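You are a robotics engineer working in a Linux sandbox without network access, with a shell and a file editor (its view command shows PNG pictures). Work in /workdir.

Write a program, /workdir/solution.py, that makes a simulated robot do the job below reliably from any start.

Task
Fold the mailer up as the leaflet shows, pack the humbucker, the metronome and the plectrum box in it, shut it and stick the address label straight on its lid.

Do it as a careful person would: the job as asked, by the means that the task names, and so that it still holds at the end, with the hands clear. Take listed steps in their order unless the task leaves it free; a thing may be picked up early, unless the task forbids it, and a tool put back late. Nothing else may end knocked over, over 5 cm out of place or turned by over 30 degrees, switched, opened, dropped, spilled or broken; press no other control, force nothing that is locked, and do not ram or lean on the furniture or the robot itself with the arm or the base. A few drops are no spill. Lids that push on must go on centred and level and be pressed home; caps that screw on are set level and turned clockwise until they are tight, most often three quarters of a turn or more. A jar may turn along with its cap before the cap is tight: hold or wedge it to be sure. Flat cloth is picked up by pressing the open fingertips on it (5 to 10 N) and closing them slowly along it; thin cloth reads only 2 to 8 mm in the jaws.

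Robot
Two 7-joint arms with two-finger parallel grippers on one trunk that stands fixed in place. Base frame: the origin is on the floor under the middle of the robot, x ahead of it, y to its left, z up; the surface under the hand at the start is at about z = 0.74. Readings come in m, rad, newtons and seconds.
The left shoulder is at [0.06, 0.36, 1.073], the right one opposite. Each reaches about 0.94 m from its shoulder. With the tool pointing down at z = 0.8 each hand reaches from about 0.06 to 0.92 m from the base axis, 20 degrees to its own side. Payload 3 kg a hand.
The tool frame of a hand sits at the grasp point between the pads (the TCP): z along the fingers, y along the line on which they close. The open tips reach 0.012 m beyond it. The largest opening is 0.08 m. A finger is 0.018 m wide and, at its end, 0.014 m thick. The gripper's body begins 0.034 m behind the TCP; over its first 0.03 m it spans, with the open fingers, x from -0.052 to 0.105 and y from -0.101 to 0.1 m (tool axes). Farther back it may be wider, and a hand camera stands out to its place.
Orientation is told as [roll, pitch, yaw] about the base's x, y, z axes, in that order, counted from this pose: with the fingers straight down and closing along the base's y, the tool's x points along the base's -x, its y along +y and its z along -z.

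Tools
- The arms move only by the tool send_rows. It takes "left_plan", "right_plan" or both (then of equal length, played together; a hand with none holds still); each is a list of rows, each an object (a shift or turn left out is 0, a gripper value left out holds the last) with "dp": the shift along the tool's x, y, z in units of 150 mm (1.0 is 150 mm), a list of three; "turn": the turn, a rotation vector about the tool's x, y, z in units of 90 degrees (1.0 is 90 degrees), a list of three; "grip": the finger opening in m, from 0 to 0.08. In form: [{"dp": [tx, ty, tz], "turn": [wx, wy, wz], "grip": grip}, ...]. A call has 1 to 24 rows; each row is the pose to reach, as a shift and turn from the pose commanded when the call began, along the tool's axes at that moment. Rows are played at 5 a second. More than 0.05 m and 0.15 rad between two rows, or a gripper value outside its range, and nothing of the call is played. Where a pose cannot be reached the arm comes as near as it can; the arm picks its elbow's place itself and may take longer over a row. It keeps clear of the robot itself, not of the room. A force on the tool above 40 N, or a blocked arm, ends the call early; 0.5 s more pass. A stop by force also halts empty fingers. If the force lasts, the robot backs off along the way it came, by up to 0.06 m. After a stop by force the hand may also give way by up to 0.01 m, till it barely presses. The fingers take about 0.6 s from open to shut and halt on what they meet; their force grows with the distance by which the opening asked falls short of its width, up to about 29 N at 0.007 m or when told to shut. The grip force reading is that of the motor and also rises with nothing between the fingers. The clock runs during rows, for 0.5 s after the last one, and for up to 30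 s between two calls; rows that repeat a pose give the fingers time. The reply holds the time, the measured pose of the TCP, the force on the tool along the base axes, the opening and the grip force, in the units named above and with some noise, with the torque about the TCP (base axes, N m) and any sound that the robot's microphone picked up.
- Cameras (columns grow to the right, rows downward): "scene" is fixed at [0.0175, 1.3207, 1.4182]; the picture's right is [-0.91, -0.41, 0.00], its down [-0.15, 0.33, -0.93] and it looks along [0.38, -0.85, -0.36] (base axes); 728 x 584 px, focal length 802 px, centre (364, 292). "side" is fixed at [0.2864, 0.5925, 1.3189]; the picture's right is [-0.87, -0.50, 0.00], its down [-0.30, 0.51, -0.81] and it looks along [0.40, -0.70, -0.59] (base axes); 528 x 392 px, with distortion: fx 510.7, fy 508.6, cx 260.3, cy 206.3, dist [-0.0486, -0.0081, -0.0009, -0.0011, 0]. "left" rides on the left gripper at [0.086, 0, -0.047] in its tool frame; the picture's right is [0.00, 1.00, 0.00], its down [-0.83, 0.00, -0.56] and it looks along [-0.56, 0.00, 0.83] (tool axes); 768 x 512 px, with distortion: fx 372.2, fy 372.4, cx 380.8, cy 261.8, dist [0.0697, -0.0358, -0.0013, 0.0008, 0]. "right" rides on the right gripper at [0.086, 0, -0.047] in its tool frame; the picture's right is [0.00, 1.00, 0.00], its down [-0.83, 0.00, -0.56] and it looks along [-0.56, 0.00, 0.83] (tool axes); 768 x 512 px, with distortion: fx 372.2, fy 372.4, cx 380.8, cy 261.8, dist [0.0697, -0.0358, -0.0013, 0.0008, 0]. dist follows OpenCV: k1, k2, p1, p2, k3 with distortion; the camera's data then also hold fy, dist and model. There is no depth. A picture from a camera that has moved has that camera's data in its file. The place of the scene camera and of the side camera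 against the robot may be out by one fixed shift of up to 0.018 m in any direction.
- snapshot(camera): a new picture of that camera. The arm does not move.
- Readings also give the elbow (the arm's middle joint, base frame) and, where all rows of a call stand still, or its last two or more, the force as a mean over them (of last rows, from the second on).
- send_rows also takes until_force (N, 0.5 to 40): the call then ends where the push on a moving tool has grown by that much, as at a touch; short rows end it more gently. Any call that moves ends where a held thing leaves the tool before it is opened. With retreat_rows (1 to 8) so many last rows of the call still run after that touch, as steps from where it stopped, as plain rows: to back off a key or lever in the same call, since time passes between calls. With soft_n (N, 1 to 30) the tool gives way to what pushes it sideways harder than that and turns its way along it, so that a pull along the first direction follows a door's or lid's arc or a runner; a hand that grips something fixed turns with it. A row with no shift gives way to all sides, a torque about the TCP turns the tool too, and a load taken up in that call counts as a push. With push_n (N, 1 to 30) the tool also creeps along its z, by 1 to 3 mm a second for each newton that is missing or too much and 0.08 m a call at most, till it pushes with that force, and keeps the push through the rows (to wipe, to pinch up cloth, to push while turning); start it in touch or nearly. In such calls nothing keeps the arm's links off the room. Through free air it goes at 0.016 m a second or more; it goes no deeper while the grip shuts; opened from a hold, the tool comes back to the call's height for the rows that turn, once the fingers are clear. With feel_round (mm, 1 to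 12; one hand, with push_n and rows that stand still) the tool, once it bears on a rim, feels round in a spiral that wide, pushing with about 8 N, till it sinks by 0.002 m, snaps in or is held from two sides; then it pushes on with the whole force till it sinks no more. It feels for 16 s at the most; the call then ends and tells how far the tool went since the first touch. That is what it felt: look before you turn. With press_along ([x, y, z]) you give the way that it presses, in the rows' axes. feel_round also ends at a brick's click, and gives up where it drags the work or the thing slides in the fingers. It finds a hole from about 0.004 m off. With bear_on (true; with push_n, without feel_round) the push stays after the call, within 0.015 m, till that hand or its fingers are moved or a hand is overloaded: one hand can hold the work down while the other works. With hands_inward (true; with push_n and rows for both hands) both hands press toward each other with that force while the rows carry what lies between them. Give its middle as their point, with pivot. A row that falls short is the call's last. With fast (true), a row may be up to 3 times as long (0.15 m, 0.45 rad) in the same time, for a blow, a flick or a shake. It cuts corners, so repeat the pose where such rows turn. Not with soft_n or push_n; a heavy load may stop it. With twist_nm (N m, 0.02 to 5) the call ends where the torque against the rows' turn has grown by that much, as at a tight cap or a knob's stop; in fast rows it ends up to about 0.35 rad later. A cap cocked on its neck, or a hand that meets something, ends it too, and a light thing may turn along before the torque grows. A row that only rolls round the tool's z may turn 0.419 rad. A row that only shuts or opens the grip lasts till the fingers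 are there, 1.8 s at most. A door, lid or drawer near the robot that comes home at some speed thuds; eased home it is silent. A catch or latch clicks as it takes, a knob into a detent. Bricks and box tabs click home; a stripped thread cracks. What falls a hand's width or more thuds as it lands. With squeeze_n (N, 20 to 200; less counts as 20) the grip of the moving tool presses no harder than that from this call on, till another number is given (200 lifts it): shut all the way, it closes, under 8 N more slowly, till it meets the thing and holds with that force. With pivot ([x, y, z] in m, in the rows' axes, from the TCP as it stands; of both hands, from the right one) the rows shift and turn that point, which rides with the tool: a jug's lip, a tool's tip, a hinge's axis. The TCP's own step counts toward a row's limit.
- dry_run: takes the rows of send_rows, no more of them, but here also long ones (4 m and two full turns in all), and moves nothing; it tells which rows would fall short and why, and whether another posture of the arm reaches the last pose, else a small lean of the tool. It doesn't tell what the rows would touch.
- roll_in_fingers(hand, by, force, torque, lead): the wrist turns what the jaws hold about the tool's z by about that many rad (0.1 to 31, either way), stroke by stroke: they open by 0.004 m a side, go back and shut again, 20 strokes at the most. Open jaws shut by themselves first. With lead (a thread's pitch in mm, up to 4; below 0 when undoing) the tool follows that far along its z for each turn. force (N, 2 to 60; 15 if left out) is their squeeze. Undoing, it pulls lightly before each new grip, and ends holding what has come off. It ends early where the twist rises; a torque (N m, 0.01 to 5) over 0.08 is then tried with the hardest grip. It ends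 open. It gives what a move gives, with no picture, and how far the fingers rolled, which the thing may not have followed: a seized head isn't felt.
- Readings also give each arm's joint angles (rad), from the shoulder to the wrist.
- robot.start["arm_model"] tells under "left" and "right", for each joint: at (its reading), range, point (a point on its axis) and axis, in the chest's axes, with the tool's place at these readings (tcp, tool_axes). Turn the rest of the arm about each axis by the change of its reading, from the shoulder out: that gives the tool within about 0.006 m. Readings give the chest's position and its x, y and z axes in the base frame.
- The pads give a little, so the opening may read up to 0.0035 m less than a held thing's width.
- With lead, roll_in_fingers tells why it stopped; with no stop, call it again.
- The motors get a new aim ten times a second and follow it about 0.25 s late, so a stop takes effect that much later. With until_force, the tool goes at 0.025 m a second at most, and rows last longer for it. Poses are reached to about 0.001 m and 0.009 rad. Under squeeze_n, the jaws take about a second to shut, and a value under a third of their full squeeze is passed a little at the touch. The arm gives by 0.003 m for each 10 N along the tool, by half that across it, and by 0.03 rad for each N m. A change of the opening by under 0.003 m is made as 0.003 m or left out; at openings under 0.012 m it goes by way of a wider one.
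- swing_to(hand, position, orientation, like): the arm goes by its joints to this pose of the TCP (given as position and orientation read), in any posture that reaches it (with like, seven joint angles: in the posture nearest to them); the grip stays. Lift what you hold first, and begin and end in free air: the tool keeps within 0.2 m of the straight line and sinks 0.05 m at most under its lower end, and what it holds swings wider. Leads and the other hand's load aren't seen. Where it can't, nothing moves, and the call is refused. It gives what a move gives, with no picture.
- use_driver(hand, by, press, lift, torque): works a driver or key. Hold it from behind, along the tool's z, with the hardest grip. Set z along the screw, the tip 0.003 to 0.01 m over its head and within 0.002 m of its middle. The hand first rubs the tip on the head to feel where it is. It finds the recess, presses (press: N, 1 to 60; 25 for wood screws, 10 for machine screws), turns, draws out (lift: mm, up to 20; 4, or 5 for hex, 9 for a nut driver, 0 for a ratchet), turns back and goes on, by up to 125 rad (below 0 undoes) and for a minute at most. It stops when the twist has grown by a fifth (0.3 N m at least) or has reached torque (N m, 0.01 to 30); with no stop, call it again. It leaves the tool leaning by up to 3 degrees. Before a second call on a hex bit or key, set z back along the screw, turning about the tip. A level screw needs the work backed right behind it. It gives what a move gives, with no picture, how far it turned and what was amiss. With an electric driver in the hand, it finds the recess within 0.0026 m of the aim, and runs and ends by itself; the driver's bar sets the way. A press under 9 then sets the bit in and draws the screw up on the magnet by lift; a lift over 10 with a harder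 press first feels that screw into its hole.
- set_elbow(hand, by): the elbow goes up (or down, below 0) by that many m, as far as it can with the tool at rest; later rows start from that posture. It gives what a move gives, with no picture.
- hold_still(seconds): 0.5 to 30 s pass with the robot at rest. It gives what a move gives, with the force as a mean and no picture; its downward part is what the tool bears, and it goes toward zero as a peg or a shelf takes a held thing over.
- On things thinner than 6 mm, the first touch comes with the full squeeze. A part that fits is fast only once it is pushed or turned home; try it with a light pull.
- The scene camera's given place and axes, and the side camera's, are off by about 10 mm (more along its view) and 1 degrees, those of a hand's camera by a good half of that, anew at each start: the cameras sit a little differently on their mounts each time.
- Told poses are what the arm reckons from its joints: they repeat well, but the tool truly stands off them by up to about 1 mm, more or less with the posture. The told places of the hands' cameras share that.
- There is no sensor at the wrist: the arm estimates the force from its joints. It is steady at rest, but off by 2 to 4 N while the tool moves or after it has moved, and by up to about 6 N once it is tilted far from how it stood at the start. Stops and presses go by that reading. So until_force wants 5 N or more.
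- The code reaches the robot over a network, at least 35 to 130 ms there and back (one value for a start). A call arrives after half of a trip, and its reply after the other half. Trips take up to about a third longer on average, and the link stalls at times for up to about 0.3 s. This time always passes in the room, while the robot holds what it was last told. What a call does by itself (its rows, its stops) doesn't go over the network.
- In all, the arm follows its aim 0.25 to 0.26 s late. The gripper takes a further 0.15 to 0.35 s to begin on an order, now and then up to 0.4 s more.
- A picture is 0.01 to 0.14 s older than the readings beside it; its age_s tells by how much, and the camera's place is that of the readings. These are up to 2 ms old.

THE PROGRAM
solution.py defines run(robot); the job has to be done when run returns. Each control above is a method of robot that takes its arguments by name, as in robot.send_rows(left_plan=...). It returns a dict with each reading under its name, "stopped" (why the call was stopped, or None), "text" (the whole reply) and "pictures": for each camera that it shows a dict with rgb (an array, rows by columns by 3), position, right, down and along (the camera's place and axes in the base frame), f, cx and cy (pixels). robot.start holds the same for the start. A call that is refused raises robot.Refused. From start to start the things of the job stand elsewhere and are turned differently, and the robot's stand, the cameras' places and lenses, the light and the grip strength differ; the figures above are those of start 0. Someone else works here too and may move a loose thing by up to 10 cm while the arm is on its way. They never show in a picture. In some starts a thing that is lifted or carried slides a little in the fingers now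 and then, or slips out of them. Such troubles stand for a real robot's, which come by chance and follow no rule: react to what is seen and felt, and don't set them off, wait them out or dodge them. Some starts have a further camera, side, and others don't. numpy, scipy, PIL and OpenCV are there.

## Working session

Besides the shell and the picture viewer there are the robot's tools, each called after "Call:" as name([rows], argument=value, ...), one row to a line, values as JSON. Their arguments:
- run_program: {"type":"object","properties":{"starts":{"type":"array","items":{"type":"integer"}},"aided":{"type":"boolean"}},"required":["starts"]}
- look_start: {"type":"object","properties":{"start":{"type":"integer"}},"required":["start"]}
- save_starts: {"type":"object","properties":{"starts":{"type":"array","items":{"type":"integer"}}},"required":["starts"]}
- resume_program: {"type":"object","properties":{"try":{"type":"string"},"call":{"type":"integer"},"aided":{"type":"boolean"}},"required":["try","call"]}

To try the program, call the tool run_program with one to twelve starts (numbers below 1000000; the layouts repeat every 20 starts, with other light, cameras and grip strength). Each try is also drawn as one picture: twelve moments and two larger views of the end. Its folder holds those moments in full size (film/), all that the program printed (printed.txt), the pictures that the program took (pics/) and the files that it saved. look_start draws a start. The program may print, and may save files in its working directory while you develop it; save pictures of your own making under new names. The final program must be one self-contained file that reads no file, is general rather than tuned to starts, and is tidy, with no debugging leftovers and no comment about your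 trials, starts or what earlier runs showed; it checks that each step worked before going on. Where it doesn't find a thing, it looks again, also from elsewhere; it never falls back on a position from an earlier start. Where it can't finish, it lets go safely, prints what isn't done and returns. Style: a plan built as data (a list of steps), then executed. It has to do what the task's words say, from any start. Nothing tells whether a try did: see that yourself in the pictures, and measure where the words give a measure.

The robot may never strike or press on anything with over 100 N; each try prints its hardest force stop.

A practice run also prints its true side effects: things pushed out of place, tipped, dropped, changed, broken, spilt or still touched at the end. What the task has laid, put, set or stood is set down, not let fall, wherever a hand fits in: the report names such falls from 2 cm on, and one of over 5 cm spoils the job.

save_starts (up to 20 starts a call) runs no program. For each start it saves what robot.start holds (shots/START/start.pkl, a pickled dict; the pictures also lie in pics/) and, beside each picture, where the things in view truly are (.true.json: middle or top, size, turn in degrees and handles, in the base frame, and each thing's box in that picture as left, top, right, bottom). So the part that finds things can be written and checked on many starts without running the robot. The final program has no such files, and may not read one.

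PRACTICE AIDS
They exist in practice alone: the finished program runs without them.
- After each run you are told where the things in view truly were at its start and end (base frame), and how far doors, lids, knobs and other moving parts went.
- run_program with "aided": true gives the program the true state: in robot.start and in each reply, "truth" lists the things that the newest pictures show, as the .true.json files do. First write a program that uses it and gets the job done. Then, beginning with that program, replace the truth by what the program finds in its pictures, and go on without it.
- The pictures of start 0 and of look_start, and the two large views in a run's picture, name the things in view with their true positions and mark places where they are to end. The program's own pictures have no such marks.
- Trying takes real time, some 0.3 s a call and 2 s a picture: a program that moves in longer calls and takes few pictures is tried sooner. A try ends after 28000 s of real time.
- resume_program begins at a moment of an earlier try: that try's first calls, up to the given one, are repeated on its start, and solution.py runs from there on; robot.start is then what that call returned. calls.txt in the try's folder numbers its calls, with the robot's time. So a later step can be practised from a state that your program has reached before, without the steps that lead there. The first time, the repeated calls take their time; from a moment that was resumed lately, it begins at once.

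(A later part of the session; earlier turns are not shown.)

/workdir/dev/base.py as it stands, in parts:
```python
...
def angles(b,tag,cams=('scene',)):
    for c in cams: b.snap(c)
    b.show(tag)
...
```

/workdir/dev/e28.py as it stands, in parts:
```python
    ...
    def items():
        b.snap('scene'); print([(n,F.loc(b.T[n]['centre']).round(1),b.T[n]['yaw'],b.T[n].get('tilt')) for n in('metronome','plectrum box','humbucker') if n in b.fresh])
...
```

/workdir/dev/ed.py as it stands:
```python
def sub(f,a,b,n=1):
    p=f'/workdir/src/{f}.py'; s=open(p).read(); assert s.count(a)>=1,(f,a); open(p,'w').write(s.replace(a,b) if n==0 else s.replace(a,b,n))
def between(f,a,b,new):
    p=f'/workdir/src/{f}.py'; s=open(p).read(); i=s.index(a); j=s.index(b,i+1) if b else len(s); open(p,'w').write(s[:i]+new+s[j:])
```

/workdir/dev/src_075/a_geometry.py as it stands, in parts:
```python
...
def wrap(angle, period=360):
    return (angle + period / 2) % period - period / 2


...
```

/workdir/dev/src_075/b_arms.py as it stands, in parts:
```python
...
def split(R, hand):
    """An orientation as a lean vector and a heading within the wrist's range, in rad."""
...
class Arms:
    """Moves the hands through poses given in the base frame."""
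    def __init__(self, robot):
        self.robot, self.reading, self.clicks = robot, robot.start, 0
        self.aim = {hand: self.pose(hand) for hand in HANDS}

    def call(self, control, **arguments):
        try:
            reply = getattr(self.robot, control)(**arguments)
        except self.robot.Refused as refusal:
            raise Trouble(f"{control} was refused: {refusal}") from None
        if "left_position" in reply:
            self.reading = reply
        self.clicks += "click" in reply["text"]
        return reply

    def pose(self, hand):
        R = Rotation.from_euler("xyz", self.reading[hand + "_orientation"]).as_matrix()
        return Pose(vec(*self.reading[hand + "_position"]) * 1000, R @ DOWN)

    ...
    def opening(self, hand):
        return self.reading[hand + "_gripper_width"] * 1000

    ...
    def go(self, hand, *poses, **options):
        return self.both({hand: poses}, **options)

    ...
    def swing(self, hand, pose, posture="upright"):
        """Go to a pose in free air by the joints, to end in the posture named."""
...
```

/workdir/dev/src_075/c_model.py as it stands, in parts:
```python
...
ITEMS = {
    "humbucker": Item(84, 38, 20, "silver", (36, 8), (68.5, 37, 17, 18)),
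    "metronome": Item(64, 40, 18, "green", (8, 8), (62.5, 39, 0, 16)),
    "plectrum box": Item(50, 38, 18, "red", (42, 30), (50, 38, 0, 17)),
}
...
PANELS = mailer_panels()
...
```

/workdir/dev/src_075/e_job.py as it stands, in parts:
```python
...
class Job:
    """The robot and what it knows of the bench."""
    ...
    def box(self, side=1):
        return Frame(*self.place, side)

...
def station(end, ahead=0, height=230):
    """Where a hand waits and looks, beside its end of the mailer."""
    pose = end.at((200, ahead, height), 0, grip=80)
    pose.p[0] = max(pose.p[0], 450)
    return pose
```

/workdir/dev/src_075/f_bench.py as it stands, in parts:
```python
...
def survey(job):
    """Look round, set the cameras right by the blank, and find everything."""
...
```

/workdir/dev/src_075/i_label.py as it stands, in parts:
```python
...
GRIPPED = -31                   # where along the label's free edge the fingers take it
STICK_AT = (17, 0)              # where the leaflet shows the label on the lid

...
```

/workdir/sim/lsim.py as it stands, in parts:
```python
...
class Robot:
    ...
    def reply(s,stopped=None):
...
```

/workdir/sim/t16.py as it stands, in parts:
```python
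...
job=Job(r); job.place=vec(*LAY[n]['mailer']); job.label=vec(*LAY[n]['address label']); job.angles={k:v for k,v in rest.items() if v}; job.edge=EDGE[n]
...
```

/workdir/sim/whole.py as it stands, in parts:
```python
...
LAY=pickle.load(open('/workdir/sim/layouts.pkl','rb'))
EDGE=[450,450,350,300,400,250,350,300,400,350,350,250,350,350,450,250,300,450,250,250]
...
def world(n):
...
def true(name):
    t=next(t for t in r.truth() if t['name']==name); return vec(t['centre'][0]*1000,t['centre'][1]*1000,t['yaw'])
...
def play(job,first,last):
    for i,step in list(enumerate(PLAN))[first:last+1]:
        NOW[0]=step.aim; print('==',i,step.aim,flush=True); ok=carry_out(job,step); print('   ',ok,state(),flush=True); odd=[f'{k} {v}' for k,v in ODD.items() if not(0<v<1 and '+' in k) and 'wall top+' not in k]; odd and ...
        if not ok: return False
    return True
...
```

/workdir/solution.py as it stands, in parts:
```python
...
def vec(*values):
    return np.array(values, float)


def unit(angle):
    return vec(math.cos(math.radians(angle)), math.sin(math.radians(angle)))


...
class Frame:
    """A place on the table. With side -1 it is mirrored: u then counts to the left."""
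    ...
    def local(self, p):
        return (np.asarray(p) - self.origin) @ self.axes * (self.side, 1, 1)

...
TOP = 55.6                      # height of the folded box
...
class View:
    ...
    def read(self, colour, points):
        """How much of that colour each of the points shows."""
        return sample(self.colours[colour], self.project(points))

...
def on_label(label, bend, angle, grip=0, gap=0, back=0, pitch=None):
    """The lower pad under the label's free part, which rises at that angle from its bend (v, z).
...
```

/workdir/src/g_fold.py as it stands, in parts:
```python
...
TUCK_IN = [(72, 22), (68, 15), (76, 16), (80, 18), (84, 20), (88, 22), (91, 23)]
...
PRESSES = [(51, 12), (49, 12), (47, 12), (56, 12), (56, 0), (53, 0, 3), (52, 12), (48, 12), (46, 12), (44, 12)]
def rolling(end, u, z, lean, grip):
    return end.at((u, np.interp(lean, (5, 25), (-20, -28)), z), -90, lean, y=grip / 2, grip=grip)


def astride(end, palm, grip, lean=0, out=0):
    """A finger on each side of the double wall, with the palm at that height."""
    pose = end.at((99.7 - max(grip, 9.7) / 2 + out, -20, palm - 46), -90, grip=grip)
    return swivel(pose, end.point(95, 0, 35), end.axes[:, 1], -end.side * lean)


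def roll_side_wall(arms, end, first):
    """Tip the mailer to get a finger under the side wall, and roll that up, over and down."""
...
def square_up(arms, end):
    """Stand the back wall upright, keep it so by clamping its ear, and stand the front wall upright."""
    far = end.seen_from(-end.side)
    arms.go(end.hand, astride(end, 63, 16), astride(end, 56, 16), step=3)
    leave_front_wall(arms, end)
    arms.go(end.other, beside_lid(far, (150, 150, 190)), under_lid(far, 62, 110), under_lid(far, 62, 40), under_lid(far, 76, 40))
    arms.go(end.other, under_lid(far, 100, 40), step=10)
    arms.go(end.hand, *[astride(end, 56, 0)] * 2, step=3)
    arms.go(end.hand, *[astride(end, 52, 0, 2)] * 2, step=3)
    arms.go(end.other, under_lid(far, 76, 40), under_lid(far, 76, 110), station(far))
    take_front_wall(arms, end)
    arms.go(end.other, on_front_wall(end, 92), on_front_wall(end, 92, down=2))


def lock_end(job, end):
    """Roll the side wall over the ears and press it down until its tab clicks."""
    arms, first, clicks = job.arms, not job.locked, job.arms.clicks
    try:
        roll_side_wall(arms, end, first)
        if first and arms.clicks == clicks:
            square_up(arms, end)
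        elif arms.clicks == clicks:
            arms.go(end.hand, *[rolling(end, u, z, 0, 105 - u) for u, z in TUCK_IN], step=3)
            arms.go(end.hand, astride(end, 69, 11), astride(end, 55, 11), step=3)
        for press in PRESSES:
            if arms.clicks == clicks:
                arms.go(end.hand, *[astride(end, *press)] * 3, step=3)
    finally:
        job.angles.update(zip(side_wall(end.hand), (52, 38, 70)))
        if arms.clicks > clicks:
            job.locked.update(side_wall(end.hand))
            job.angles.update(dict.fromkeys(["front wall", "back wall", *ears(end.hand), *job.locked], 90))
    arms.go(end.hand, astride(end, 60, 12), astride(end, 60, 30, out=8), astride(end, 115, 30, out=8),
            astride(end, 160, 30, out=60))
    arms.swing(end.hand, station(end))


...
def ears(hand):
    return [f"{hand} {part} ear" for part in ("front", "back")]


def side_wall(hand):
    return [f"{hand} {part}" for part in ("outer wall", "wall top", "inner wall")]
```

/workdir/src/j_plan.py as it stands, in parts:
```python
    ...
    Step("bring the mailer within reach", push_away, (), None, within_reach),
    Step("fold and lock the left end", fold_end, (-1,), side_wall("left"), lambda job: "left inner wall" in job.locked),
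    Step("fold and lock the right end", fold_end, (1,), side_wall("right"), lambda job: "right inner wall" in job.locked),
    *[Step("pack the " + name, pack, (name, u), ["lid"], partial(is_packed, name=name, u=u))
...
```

```bash
cd /workdir && python3 - <<'E'
exec(open('solution.py').read())
np.set_printoptions(precision=1, suppress=True, linewidth=200)
spot=Frame(0,0,-90)
def laying(slope, pitch, grip=0): return on_label(spot, (30, TOP + 1) + 40 * unit(180 - slope), pitch, grip)
for pitch,grip in ((90,0),(90,20),(98,20),(106,20),(106,10),(106,0)):
    p=laying(0,pitch,grip); out=[]
    for s in (1,-1):
        for y in (0,14):
            pts=np.array([spot.local(p.p+p.R@vec(x,s*(grip/2+y),12))-(0,0,TOP) for x in(-9,9)])
            out.append(pts[pts[:,2].argmin()])
    print(pitch,grip,*out)
E
for s in 104 108 106 112 115; do grep 'lay_label t' runs/075_start$s/trace.txt | sed 's/ q\[[^]]*\]//g; s/L p.*R p/R p/' | cut -c1-200; echo; done; ls runs/075_start108/pics | tail -8; ls runs/075_start104/pics | tail -8
```

```text
90 0 [-32.8 -10.    6.1] [-32.8 -24.    6.1] [-32.8 -10.    6.1] [-32.8   4.    6.1]
90 20 [-32.8 -10.    6.1] [-32.8 -24.    6.1] [-32.8  10.    6.1] [-32.8  24.    6.1]
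98 20 [-32.8  -9.3   6.1] [-32.8 -23.2   8. ] [-32.8  10.5   3.3] [-32.8  24.4   1.3]
106 20 [-32.8  -8.6   5.9] [-32.8 -22.    9.8] [-32.8  10.6   0.4] [-32.8  24.1  -3.5]
106 10 [-32.8  -8.6   5.9] [-32.8 -22.    9.8] [-32.8   1.    3.2] [-32.8  14.5  -0.7]
106 0 [-32.8  -8.6   5.9] [-32.8 -22.    9.8] [-32.8  -8.6   5.9] [-32.8   4.9   2.1]
666 send_rows stick_label/lay_label t=1131.0 R p[512.9  74.9 934.9] F[-2.   0.8  0.6] w0.0 
667 send_rows stick_label/lay_label t=1136.4 R p[497.   74.9 825.9] F[-2.8  0.4  0.8] w0.0 
668 send_rows stick_label/lay_label t=1137.6 R p[501.4  74.7 818.2] F[-2.6 -0.5  5.1] w0.0 
671 send_rows stick_label/lay_label t=1140.7 R p[511.3  74.4 816.5] F[-4.1  0.9  0.6] w20.5 
672 send_rows stick_label/lay_label t=1143.3 R p[516.2  74.5 815. ] F[-4.5  0.8  4. ] w20.0 
673 send_rows stick_label/lay_label t=1145.7 R p[500.6  75.  819.9] F[1.8 0.6 3.7] w56.4 
674 send_rows stick_label/lay_label t=1147.3 R p[498.5  74.8 837.9] F[-3.   0.5 -1.1] w56.4 
675 send_rows stick_label/lay_label t=1148.8 R p[498.7  74.7 948.3] F[-1.9  0.5 -0.3] w56.4 

617 send_rows stick_label/lay_label t=1004.2 R p[518.3  74.4 935.2] F[-2.  -1.  -0.4] w0.3 
618 send_rows stick_label/lay_label t=1009.6 R p[503.3  74.1 826.1] F[-2.2 -0.8  0.1] w0.3 
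619 send_rows stick_label/lay_label t=1010.7 R p[506.7  74.3 817.7] F[-0.9 -1.2  2.6] w0.3 
622 send_rows stick_label/lay_label t=1013.6 R p[517.2  73.9 817.1] F[-2.4 -0.6 -1.1] w19.6 
623 send_rows stick_label/lay_label t=1016.2 R p[522.5  74.2 815.9] F[-3.8  0.1  3.8] w19.0 
624 send_rows stick_label/lay_label t=1018.5 R p[506.9  74.8 820.7] F[3.3 0.6 0.3] w56.3 
625 send_rows stick_label/lay_label t=1020.0 R p[504.3  74.4 838.8] F[-1.8  0.1 -2.3] w56.0 
626 send_rows stick_label/lay_label t=1021.4 R p[504.4  74.1 948.6] F[-2.  -0.7 -2.1] w56.0 

637 send_rows stick_label/lay_label t=1063.7 R p[514.9  73.1 935.8] F[1.4 0.  2.3] w0.3 
638 send_rows stick_label/lay_label t=1069.0 R p[498.9  72.2 827.2] F[ 1.3  1.3 -0.4] w0.3 
639 send_rows stick_label/lay_label t=1070.2 R p[503.3  72.6 818.5] F[-1.3  0.2  3.8] w0.3 
642 send_rows stick_label/lay_label t=1073.1 R p[512.7  72.2 816.8] F[-1.2  0.4  0.4] w19.5 
643 send_rows stick_label/lay_label t=1075.6 R p[518.3  72.6 815.5] F[-3.4  0.7  6.4] w19.0 
644 send_rows stick_label/lay_label t=1078.0 R p[502.2  73.  820.5] F[3.3 1.7 5.5] w55.9 
645 send_rows stick_label/lay_label t=1079.5 R p[500.3  72.4 838.3] F[0.7 0.4 1.2] w55.4 
646 send_rows stick_label/lay_label t=1080.8 R p[501.   72.2 948.4] F[ 2.5  0.8 -0.5] w55.4 

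603 send_rows stick_label/lay_label t=986.7 R p[515.9  74.5 933.1] F[-0.4 -1.2  0.1] w0.3 
604 send_rows stick_label/lay_label t=992.1 R p[501.1  74.1 825. ] F[ 0.5 -0.7  2.1] w0.3 
605 send_rows stick_label/lay_label t=993.3 R p[506.3  74.9 818.9] F[ 1.  -0.5  8.9] w0.3 
608 send_rows stick_label/lay_label t=996.3 R p[515.5  73.9 815.3] F[-0.1 -0.6  0.1] w20.1 
609 send_rows stick_label/lay_label t=998.9 R p[520.8  75.2 815.1] F[-1.8 -0.8  7.6] w19.5 
610 send_rows stick_label/lay_label t=1001.2 R p[505.3  75.  819.9] F[ 5.6 -0.1  7.2] w56.1 
611 send_rows stick_label/lay_label t=1002.8 R p[502.4  73.7 837. ] F[ 0.5 -0.4 -0.2] w55.8 
612 send_rows stick_label/lay_label t=1004.2 R p[502.6  75.1 947.5] F[ 0.3 -0.5  0.2] w55.8 

659 send_rows stick_label/lay_label t=1095.4 R p[482.9  84.1 935.8] F[-3.  -1.5  1.3] w0.3 
660 send_rows stick_label/lay_label t=1100.8 R p[468.2  84.3 827.2] F[-2.  -3.3  0.9] w0.3 
661 send_rows stick_label/lay_label t=1102.0 R p[471.8  84.3 818.1] F[-2.  -2.5  2.8] w0.3 
664 send_rows stick_label/lay_label t=1104.9 R p[481.7  84.3 817.5] F[-5.1 -0.8 -0.9] w19.5 
665 send_rows stick_label/lay_label t=1107.5 R p[487.2  84.3 815.5] F[-3.6 -2.3  2.6] w19.5 
666 send_rows stick_label/lay_label t=1109.8 R p[470.9  84.9 820.5] F[-0.1 -2.5  1.7] w56.7 
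667 send_rows stick_label/lay_label t=1111.4 R p[469.5  84.1 839.1] F[-3.3 -2.  -0.9] w56.4 
668 send_rows stick_label/lay_label t=1112.7 R p[470.1  84.  948.7] F[-3.9 -1.1 -2. ] w56.4 

677_right.json
677_right.png
687_right.json
687_right.png
690_right.json
690_right.png
722_right.json
722_right.png
729_right.json
729_right.png
739_right.json
739_right.png
742_right.json
742_right.png
774_right.json
774_right.png
```

```bash
cd /workdir && python3 - <<'E'
import glob,cv2,numpy as np
ims=[]
for s in (104,115,108,106,112,100):
    f=sorted(glob.glob(f'runs/075_start{s}/pics/*_right.png'),key=lambda p:int(p.split('/')[-1].split('_')[0]))
    print(s,[x.split('/')[-1] for x in f[-6:]])
    im=cv2.imread(f[-4]); im=cv2.resize(im[60:500,130:640],None,fx=1.0,fy=1.0); cv2.putText(im,str(s),(5,20),0,.7,(0,0,255),2); ims.append(im)
cv2.imwrite('v/a.png',np.vstack([np.hstack(ims[:3]),np.hstack(ims[3:])]))
E
```

```text
104 ['710_right.png', '716_right.png', '729_right.png', '739_right.png', '742_right.png', '774_right.png']
115 ['702_right.png', '708_right.png', '720_right.png', '730_right.png', '734_right.png', '765_right.png']
108 ['658_right.png', '664_right.png', '677_right.png', '687_right.png', '690_right.png', '722_right.png']
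106 ['679_right.png', '685_right.png', '697_right.png', '708_right.png', '711_right.png', '742_right.png']
112 ['643_right.png', '649_right.png', '662_right.png', '672_right.png', '675_right.png', '707_right.png']
100 ['643_right.png', '650_right.png', '662_right.png', '672_right.png', '676_right.png', '707_right.png']
```

View /workdir/v/a.png

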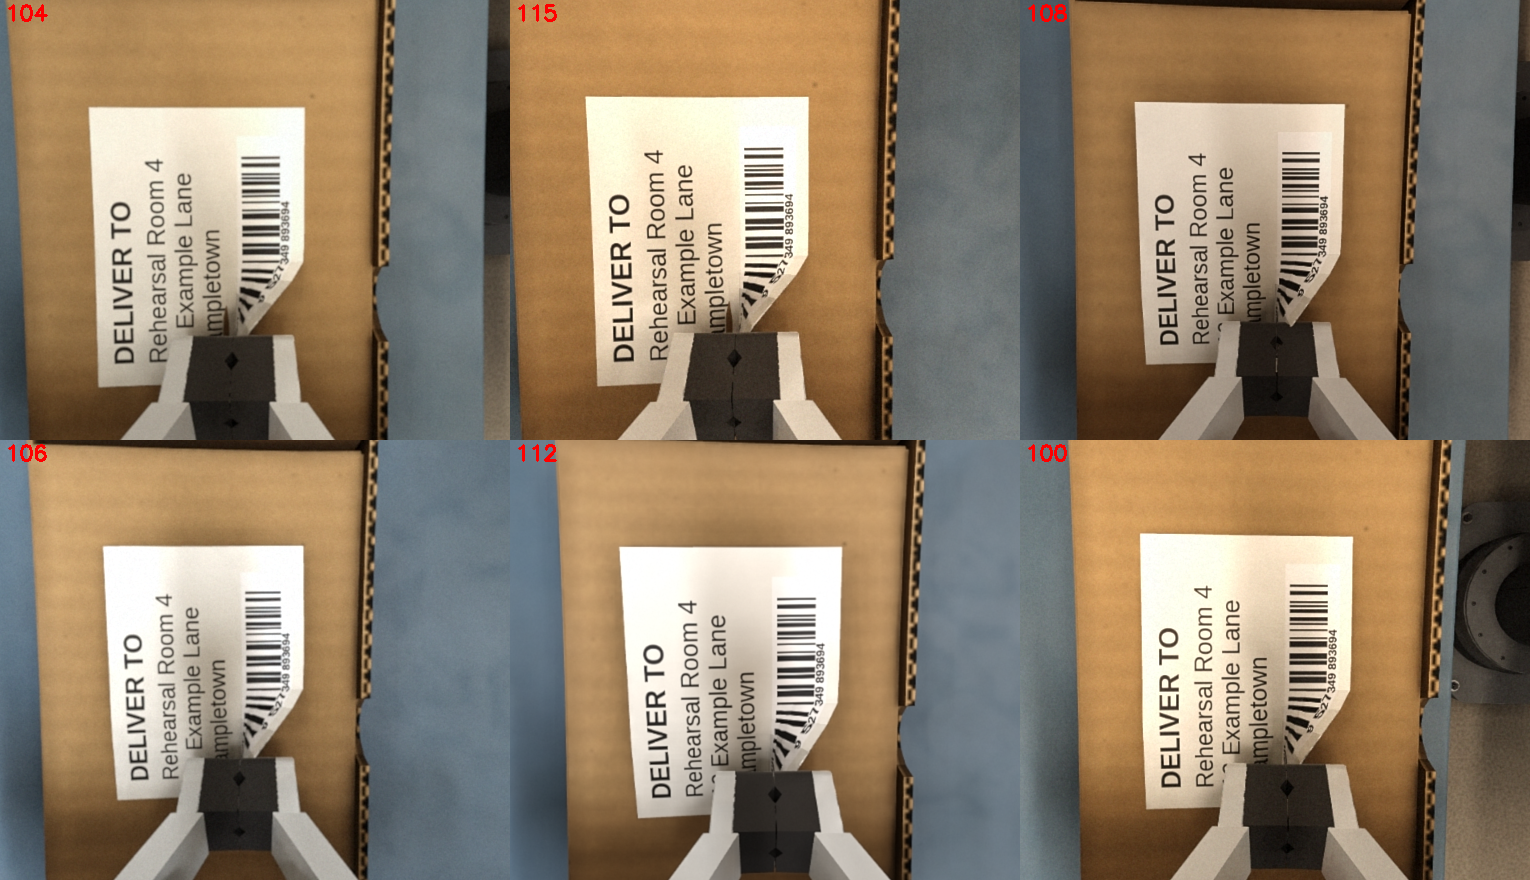

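```bash
cd /workdir && python3 - <<'E'
exec(open('dev/ed.py').read())
sub('g_fold','    arms.go(end.hand, *[astride(end, 56, 0)] * 2, step=3)\n','    arms.go(end.hand, *[astride(end, 56, 12.5)] * 3, step=3)\n    arms.go(end.hand, *[astride(end, 56, 0)] * 2, step=3)\n')
sub('i_label','STICK_AT = (17, 0)              # where the leaflet shows the label on the lid','STICK_AT = (17, -4)             # where the label is laid on the lid; let go, it springs a little towards the hinge')
E
./build.sh src/x_dev.py; cat sim/whole.py; (timeout 560 python3 sim/whole.py 13 13 2>&1 | tail -70)
```

```text
"""whole job in the local replica with fake vision: whole.py layout [first step] [last step]"""
import sys,time,pickle,glob; sys.path.insert(0,'/workdir/sim'); import lsim,kin,mujoco
exec(''.join(open(f).read() for f in sorted(glob.glob('/workdir/src/[a-j]_*.py'))))
np.set_printoptions(precision=1,suppress=True,linewidth=200)
LAY=pickle.load(open('/workdir/sim/layouts.pkl','rb'))
EDGE=[450,450,350,300,400,250,350,300,400,350,350,250,350,350,450,250,300,450,250,250]
WALL=[.535,.525,.62,.545,.58,.64,.555,.585,.585,.52,.54,.545,.58,.54,.53,.535,.585,.595,.515,.555]
LEAF=[(910,150,910,-250),(870,150,850,-250),(850,100,830,-280),(740,240,720,-190),(870,110,870,-310),(710,120,730,-310),(810,270,750,-150),(690,160,730,-260),(870,120,790,-290),(820,130,800,-290),(820,110,820,-300),(710,60,700,-330),(780,160,760,-260),(800,180,800,-230),(850,280,950,-130),(720,120,640,-310),(750,160,780,-270),(850,50,940,-350),(720,260,720,-150),(680,270,700,-150)]
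LEAD={2:345,5:345,16:345,4:400,7:400,8:400,11:400,12:350}
def obstacles(n):
    e=EDGE[n]; x0,y0,x1,y1=LEAF[n]; yaw=bearing((x1-x0,y1-y0)); ly=LEAD.get(n,450)
    O={'leaflet':placed(np.array([(u,v,z) for u in(-210,210) for v,z in((0,0),(193,0),(96,265))],float),(x0+x1)/2,(y0+y1)/2,yaw),
       'leads':prism(oblong(e+40,e+260,ly,ly+12),740,752),'pedboard':prism(oblong(e+320,e+500,ly-15,ly+250),740,750),'pedals':prism(oblong(e+340,e+480,ly+5,ly+250),740,802),'wall':prism(oblong(0,1100,-WALL[n]*1000-50,-WALL[n]*1000),740,1600)}
    return O
import traceback
ODD={}
def watch(odd,arm):
    who=[f.name for f in traceback.extract_stack() if f.filename=='<string>' and f.name not in('both','go','call','grip','wait','carry_out','views_from')]; who=who[-1] if who[-1:]!=['swing'] and who else '/'.join(who[-2:])
    for k,v in odd.items(): k=who+' '+'+'.join(k); ODD[k]=max(ODD.get(k,0),float(v))
    for k,v in arm.items():
        if k!='apart' or v<.185: ODD[who+' '+k]=min(ODD.get(who+' '+k,9),v)
def world(n):
    global r,L,N,O
    N=n; L=LAY[n]; O=obstacles(n); lsim.EXTRA=''; A=''
    m=lambda k:(L[k][0]/1000,L[k][1]/1000,L[k][2])
    build0=getattr(lsim,'build0',lsim.build); lsim.build0=build0
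    def build(*a):
        x=build0(*a)
        return x.replace('</asset>',''.join(lsim.mesh(k,v) for k,v in O.items())+'</asset>').replace('</worldbody>',''.join(f'<geom name="{k}" type="mesh" mesh="{k}"/>' for k in O)+'</worldbody>')
    lsim.build=build
    r=lsim.Robot(m('mailer'),EDGE[n]/1000,{k:m(k) for k in ITEMS},m('feeder'),watch=watch); return r
rng=np.random.default_rng(0)
def true(name):
    t=next(t for t in r.truth() if t['name']==name); return vec(t['centre'][0]*1000,t['centre'][1]*1000,t['yaw'])
def true_angles(): return {t['name'][7:]:t['now'] for t in r.truth() if 'now' in t}
class FakeView:
    def read(s,colour,points):
        return np.ones(points.shape[:2]) if colour=='seen' else 1.0-Room.under(list(O.values()))
def fake_view(job,hand): job.cameras[hand]=None; return FakeView()
Job.view=fake_view
noise=lambda s:rng.normal(0,1,3)*(s,s,s/3)
find_mailer=lambda *a:true('mailer')
calibrate=lambda *a:(true('mailer')+noise(.6),.9)
fit_mailer=lambda v,p,angles,c:(true('mailer')+noise(.6),{k:true_angles().get(k,0) for k in angles},.9)
def find_item(v,name,centre,reach):
    p=true(name)+noise(1); return p if (np.abs(p[:2]-centre)<=vec(*reach)+8).all() else None
lies_at=lambda *a:True
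find_feeder=lambda *a:vec(*L['address label'])
find_label=lambda v,centre,*a:vec(*centre)
label_in_hand=lambda job,spot:vec(spot.x,spot.y,spot.yaw)
find_edge=lambda v:EDGE[N]
def state():
    a=true_angles(); return f"t={r.d.time:.0f} {true('mailer')} "+' '.join(f"{''.join(w[0] for w in k.split())}{v:.0f}" for k,v in a.items() if v>3)+' | '+' '.join(str(true(k)) for k in ITEMS)
SWEPT={}; NOW=[None]
def record():
    glide=lsim.Robot.glide
    def g(s,*a,**k):
        out=glide(s,*a,**k); p=true('mailer'); F=Frame(*p[:2],-90)
        for i,n in enumerate(s.gn):
            if ':' in n:
                v=s.hull(i)[0]*1000
                if v[:,2].min()<830: 
                    w=np.vstack([v]+[v*t+np.roll(v,k,0)*(1-t) for k in(1,2,4) for t in(.25,.5,.75)]); SWEPT.setdefault(NOW[0],[]).append(F.local(w[w[:,2]<830]))
        return out
    lsim.Robot.glide=g
def play(job,first,last):
    for i,step in list(enumerate(PLAN))[first:last+1]:
        NOW[0]=step.aim; print('==',i,step.aim,flush=True); ok=carry_out(job,step); print('   ',ok,state(),flush=True); odd=[f'{k} {v}' for k,v in ODD.items() if not(0<v<1 and '+' in k) and 'wall top+' not in k]; odd and print('    !!','; '.join(odd)); ODD.clear()
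        if not ok: return False
    return True
if __name__=='__main__':
    world(int(sys.argv[1])); job=Job(r); record(); play(job,0,int(sys.argv[2]) if len(sys.argv)>2 else 99); print(job.sites); pickle.dump({k:np.vstack(v) for k,v in SWEPT.items()},open(f'/tmp/swept{N}.pkl','wb'))
== 0 find the things
    True t=26 [ 514.   23. -116.]  | [411. 292. -28.] [ 520.  319. -143.] [693. 203. -66.]
== 1 make room
    True t=72 [ 514.   23. -116.]  | [ 420.1  380.5 -119.9] [560.  361.   82.6] [700.5 229.7 -29.9]
== 2 lay out the blank
    True t=98 [427.3  40.2 -89.4]  | [ 420.1  380.5 -119.9] [560.  361.   82.6] [700.5 229.7 -29.9]
== 3 raise the back wall
    True t=123 [425.7  40.2 -89.3] bw26 | [ 420.1  380.5 -119.9] [560.  361.   82.6] [700.5 229.7 -29.9]
== 4 fold the front wall
    True t=149 [426.1  40.2 -89. ] fw81 bw26 | [ 420.1  380.5 -119.9] [560.  361.   82.6] [700.5 229.7 -29.9]
    !! fold_front_wall apart 0.174
== 5 fold the back wall
    True t=174 [420.5  40.1 -90.6] fw81 bw81 l9 | [ 420.2  380.5 -119.9] [560.  361.   82.6] [700.5 229.7 -29.9]
== 6 bring the mailer within reach
    True t=174 [420.5  40.1 -90.6] fw81 bw81 l9 | [ 420.2  380.5 -119.9] [560.  361.   82.6] [700.5 229.7 -29.9]
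== 7 fold and lock the left end
    True t=255 [512.   10.6 -89.5] fw85 bw85 l9 lfe89 lbe89 low90 lwt90 liw90 | [ 420.2  380.5 -119.9] [560.  361.   82.6] [700.5 229.7 -29.9]
    !! fold_back_ear left q5 2.84; draw_back_wall lid+right:body 1.5; square_up left:box+lid 3.1; lock_end lid+right:body 1.3
== 8 fold and lock the right end
Trouble while trying to fold and lock the right end: left force passed its limit [  8.6 -45.3  -5.4]
Trouble while trying to fold and lock the right end: right force passed its limit [-4.3  1.  40.8]
Trouble while trying to fold and lock the right end: right force passed its limit [ 4.9  1.1 45.8]
    False t=433 [511.2 120.1 -91.2] fw85 bw85 l9 lfe89 lbe89 low90 lwt90 liw90 rfe89 rbe89 row90 rwt90 riw90 | [ 420.2  380.5 -119.9] [560.  361.   82.6] [700.5 229.7 -29.9]
    !! pinch left:body+lid 1.6; fold_end left:body+lid 1.0; fold_back_ear right inner wall+right:cam 9.1; fold_back_ear right q5 2.78; fold_back_ear apart 0.173; back_off left:body+lid 1.1
{'front': array([425.,  40., -90.]), 'left': array([510.,  10., -90.]), 'right': array([510., 120., -90.]), 'packing': array([510.,  60., -90.])}
```

```bash
cd /workdir && python3 - <<'E'
exec(open('dev/ed.py').read())
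sub('b_arms','self.robot, self.reading, self.clicks = robot, robot.start, 0','self.robot, self.reading, self.clicked = robot, robot.start, False')
sub('b_arms','self.clicks += "click" in reply["text"]','self.clicked |= "click" in reply["text"]')
between('g_fold','def lock_end(job, end):','    arms.go(end.hand, astride(end, 60, 12)','''def is_locked(job, hand):
    """A click tells that the tab of the end in hand has taken."""
    if job.arms.clicked:
        job.arms.clicked = False
        job.locked.update(side_wall(hand))
        job.angles.update(dict.fromkeys(["front wall", "back wall", *ears(hand), *job.locked], 90))
    return job.locked.issuperset(side_wall(hand))


def lock_end(job, end):
    """Roll the side wall over the ears and press it down until its tab clicks."""
    arms, first = job.arms, not job.locked
    arms.clicked = False
    try:
        roll_side_wall(arms, end, first)
        if first and not arms.clicked:
            square_up(arms, end)
        elif not arms.clicked:
            arms.go(end.hand, *[rolling(end, u, z, 0, 105 - u) for u, z in TUCK_IN], step=3)
            arms.go(end.hand, astride(end, 69, 11), astride(end, 55, 11), step=3)
        for press in PRESSES:
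            if not arms.clicked:
                arms.go(end.hand, *[astride(end, *press)] * 3, step=3)
    finally:
        job.angles.update(zip(side_wall(end.hand), (52, 38, 70)))
        is_locked(job, end.hand)
''')
sub('j_plan','lambda job: "left inner wall" in job.locked','partial(is_locked, hand="left")')
sub('j_plan','lambda job: "right inner wall" in job.locked','partial(is_locked, hand="right")')
E
grep -n 'clicks' src/[a-j]*.py src/x_dev.py; cat sim/t16.py; cat sim/t17.py | head -30
```

```text
src/g_fold.py:269:    """Roll the side wall over the ears and press it down until its tab clicks."""
"""wings, lid in the replica from a packed box"""
import sys; exec(open('/workdir/sim/whole.py').read().split("if __name__")[0])
n=int(sys.argv[1]); LAY[n]=dict(LAY[n],mailer=(max(510,EDGE[n]+70),60,-90),**{k:(max(510,EDGE[n]+70)+3,60+dy,0) for k,dy in zip(ITEMS,(0,58,-57))}); lsim.LIFT=.003

R=lsim.Robot; rest={k:90 for k in PANELS}; rest.update({'lid':7,'tuck flap':0,'left lid wing':0,'right lid wing':0,'floor':0})
class Closed(R):
    def __init__(s,*a,**k): R.__init__(s,*a,rest=rest,**k)
lsim.Robot=Closed; world(n); lsim.Robot=R
job=Job(r); job.place=vec(*LAY[n]['mailer']); job.label=vec(*LAY[n]['address label']); job.angles={k:v for k,v in rest.items() if v}; job.edge=EDGE[n]
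for side in(-1,1): job.arms.swing(job.box(side).hand,station(job.box(side)))
play(job,12,16)
"""shut the lid in the replica from a packed box with wings folded"""
import sys; exec(open('/workdir/sim/whole.py').read().split("if __name__")[0])
n=int(sys.argv[1]); X=max(510,EDGE[n]+70); LAY[n]=dict(LAY[n],mailer=(X,60,-90),**{k:(X+3,60+dy,0) for k,dy in zip(ITEMS,(0,58,-57))}); lsim.LIFT=.003
R=lsim.Robot; rest={k:90 for k in PANELS}; rest.update({'lid':float(sys.argv[2]),'tuck flap':0,'left lid wing':83,'right lid wing':83,'floor':0})
class Closed(R):
    def __init__(s,*a,**k): R.__init__(s,*a,rest=rest,**k)
lsim.Robot=Closed; world(n); lsim.Robot=R
job=Job(r); job.place=vec(*LAY[n]['mailer']); job.label=vec(*LAY[n]['address label']); job.angles={k:v for k,v in rest.items() if v}; job.edge=EDGE[n]
for side in(-1,1): job.arms.swing(job.box(side).hand,station(job.box(side)))
_c=Arms.call
def call(s,c,**k):
    out=_c(s,c,**k); a=true_angles(); c=='send_rows' and len(sys.argv)>3 and print(c,[f.lineno for f in traceback.extract_stack() if f.name in('shut_lid','fold_tuck_flap','crease_tuck_flap')],f"l{a['lid']:.0f} tf{a['tuck flap']:.0f} w{a['left lid wing']:.0f}",job.box().local(s.pose('right').p),s.force('right'),s.opening('right'),out['stopped'] or '',{'+'.join(k):round(float(v),1) for k,v in r.last.items() if 'right:' in k[0]+k[1]}); return out
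Arms.call=call
play(job,13,15)
```

```bash
cd /workdir && cat > sim/t18.py <<'E'
"""packing onward in the replica from a folded empty box"""
import sys; exec(open('/workdir/sim/whole.py').read().split("if __name__")[0])
n=int(sys.argv[1]); X=max(510,EDGE[n]+70); LAY[n]=dict(LAY[n],mailer=(X,60,-90),**{k:(X-60+dx,340,yaw) for k,dx,yaw in zip(ITEMS,(0,100,190),(60,20,-30))})
R=lsim.Robot; rest={k:90 for k in PANELS}; rest.update({'lid':6,'tuck flap':0,'left lid wing':0,'right lid wing':0,'floor':0})
class Closed(R):
    def __init__(s,*a,**k): R.__init__(s,*a,rest=rest,**k)
lsim.Robot=Closed; world(n); lsim.Robot=R
job=Job(r); survey(job); job.sites['packing']=vec(X,60,-90); job.angles={k:v for k,v in rest.items() if v}; job.locked=set(side_wall('left')+side_wall('right'))
for side in(-1,1): job.arms.swing(job.box(side).hand,station(job.box(side)))
for i in range(9,int(sys.argv[2])+1):
    play(job,i,i); B=Frame(*true('mailer')); print('     in box',*[np.r_[B.local(np.r_[true(k)[:2],0])[:2],wrap(true(k)[2]-B.yaw-90,180)] for k in ITEMS])
E
time timeout 560 python3 sim/t18.py 0 11 2>&1 | cut -c1-250 | sed -E 's/ (lfe|lbe|rfe|rbe|low|lwt|liw|row|rwt|riw)[0-9]+//g'
```

```text
== 9 pack the humbucker
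    True t=66 [520.  60. -90.] fw90 bw90 l6 | [522.9 100.8  -0.1] [560. 340.  20.] [650. 340. -30.]
     in box [-40.8   2.9  -0.1] [-280.   40.   20.] [-280.  130.  -30.]
== 10 pack the metronome
    True t=91 [520.  60. -90.] fw90 bw90 l6 | [522.9 100.8  -0.1] [521.3  18.7   0.1] [650. 340. -30.]
    !! watch apart 0.167
     in box [-40.8   2.9  -0.1] [41.3  1.3  0.1] [-280.  130.  -30.]
== 11 pack the plectrum box
    True t=131 [520.  60. -90.] fw90 bw90 l6 | [523.4 118.   -0.1] [521.4   1.9   0.1] [522.   60.7   0.1]
     in box [-58.    3.4  -0.1] [58.1  1.4  0.1] [-0.7  2.   0.1]
real	0m20.047s
user	0m20.130s
sys	0m0.091s
```

```bash
cd /workdir && cat > /tmp/t.py <<'E'
import sys; sys.argv=['',0,10]; exec(open('/workdir/sim/t18.py').read())
_c=Arms.call
def call(s,c,**k):
    out=_c(s,c,**k); B=Frame(*true('mailer')); print(c,traceback.extract_stack()[-4].name,B.local(s.pose('left').p),round(s.opening('left'),1),*[B.local(np.r_[true(k)[:2],0])[:2] for k in ITEMS]); return out
Arms.call=call
play(job,11,11)
E
python3 /tmp/t.py 2>&1 | grep -v 'hold_still\|swing' | tail -32 | cut -c1-200
```

```text
== 9 pack the humbucker
    True t=66 [520.  60. -90.] fw90 bw90 l6 lfe90 lbe90 low90 lwt90 liw90 rfe90 rbe90 row90 rwt90 riw90 | [522.9 100.8  -0.1] [560. 340.  20.] [650. 340. -30.]
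     in box [-40.8   2.9  -0.1] [-280.   40.   20.] [-280.  130.  -30.]
== 10 pack the metronome
    True t=91 [520.  60. -90.] fw90 bw90 l6 lfe90 lbe90 low90 lwt90 liw90 rfe90 rbe90 row90 rwt90 riw90 | [522.9 100.8  -0.1] [521.3  18.7   0.1] [650. 340. -30.]
    !! watch apart 0.167
     in box [-40.8   2.9  -0.1] [41.3  1.3  0.1] [-280.  130.  -30.]
== 11 pack the plectrum box
send_rows travel [-201.7  -29.7  212.3] 80.0 [-40.8   2.9] [41.3  1.3] [-280.  130.]
send_rows spread [ 0.4 -5.2 24.7] -1.2 [-40.8   2.9] [41.3  1.3] [-280.  130.]
send_rows spread [21.3 -4.2 26.3] -1.2 [-55.8   3.4] [55.4  1.5] [-280.  130.]
send_rows spread [ 0.2 -4.3 26. ] -1.2 [-55.8   3.4] [55.5  1.5] [-280.  130.]
send_rows spread [  0.5 -29.3 143.4] -1.2 [-55.8   3.4] [55.5  1.5] [-280.  130.]
send_rows pack [-261.9  -30.1  212.6] -1.2 [-55.8   3.4] [55.5  1.5] [-280.  130.]
send_rows pick [-284.2  123.9   46.2] 60.0 [-55.8   3.4] [55.5  1.5] [-280.  130.]
send_rows pick [-284.1  124.    20.8] 60.0 [-55.8   3.4] [55.5  1.5] [-280.  130.]
send_rows grip [-284.1  124.    20.9] 37.7 [-55.8   3.4] [55.5  1.5] [-280.4  130.4]
send_rows pick [-284.1  124.    48.2] 37.7 [-55.8   3.4] [55.5  1.5] [-280.4  130.4]
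send_rows carry [-261.5   45.5   47.9] 37.7 [-55.8   3.4] [55.5  1.5] [-259.7   52.7]
send_rows carry [-239.2  -31.    47.9] 37.7 [-55.8   3.4] [55.5  1.5] [-239.3  -23.6]
send_rows carry [-168.3  -29.4   48. ] 37.7 [-55.8   3.4] [55.5  1.5] [-168.3  -22. ]
send_rows carry [-149.2  -29.4   92.1] 37.7 [-55.8   3.4] [55.5  1.5] [-149.2  -22. ]
send_rows carry [  1.  -29.3  91. ] 37.7 [-55.8   3.4] [55.5  1.5] [  1.  -21.9]
send_rows carry [ -0.8 -11.2  85.9] 37.7 [-55.8   3.4] [55.5  1.5] [-0.8 -3.8]
send_rows pack [-0.7 -5.3 23.9] 37.7 [-55.8   3.4] [55.5  1.5] [-0.7  2.1]
send_rows grip [-0.6 -5.4 24.3] 42.7 [-58.    3.4] [58.1  1.4] [-0.7  2. ]
send_rows pack [-0.7 -6.4 38.3] 42.7 [-58.    3.4] [58.1  1.4] [-0.7  2. ]
send_rows pack [  0.4 -49.6 183.3] 80.0 [-58.    3.4] [58.1  1.4] [-0.7  2. ]
send_rows travel [-199.7    0.8  242. ] 80.0 [-58.    3.4] [58.1  1.4] [-0.7  2. ]
    True t=131 [520.  60. -90.] fw90 bw90 l6 lfe90 lbe90 low90 lwt90 liw90 rfe90 rbe90 row90 rwt90 riw90 | [523.4 118.   -0.1] [521.4   1.9   0.1] [522.   60.7   0.1]
```

```bash
cd /workdir && ./build.sh src/x_dev.py
```

```text
(no output)
```

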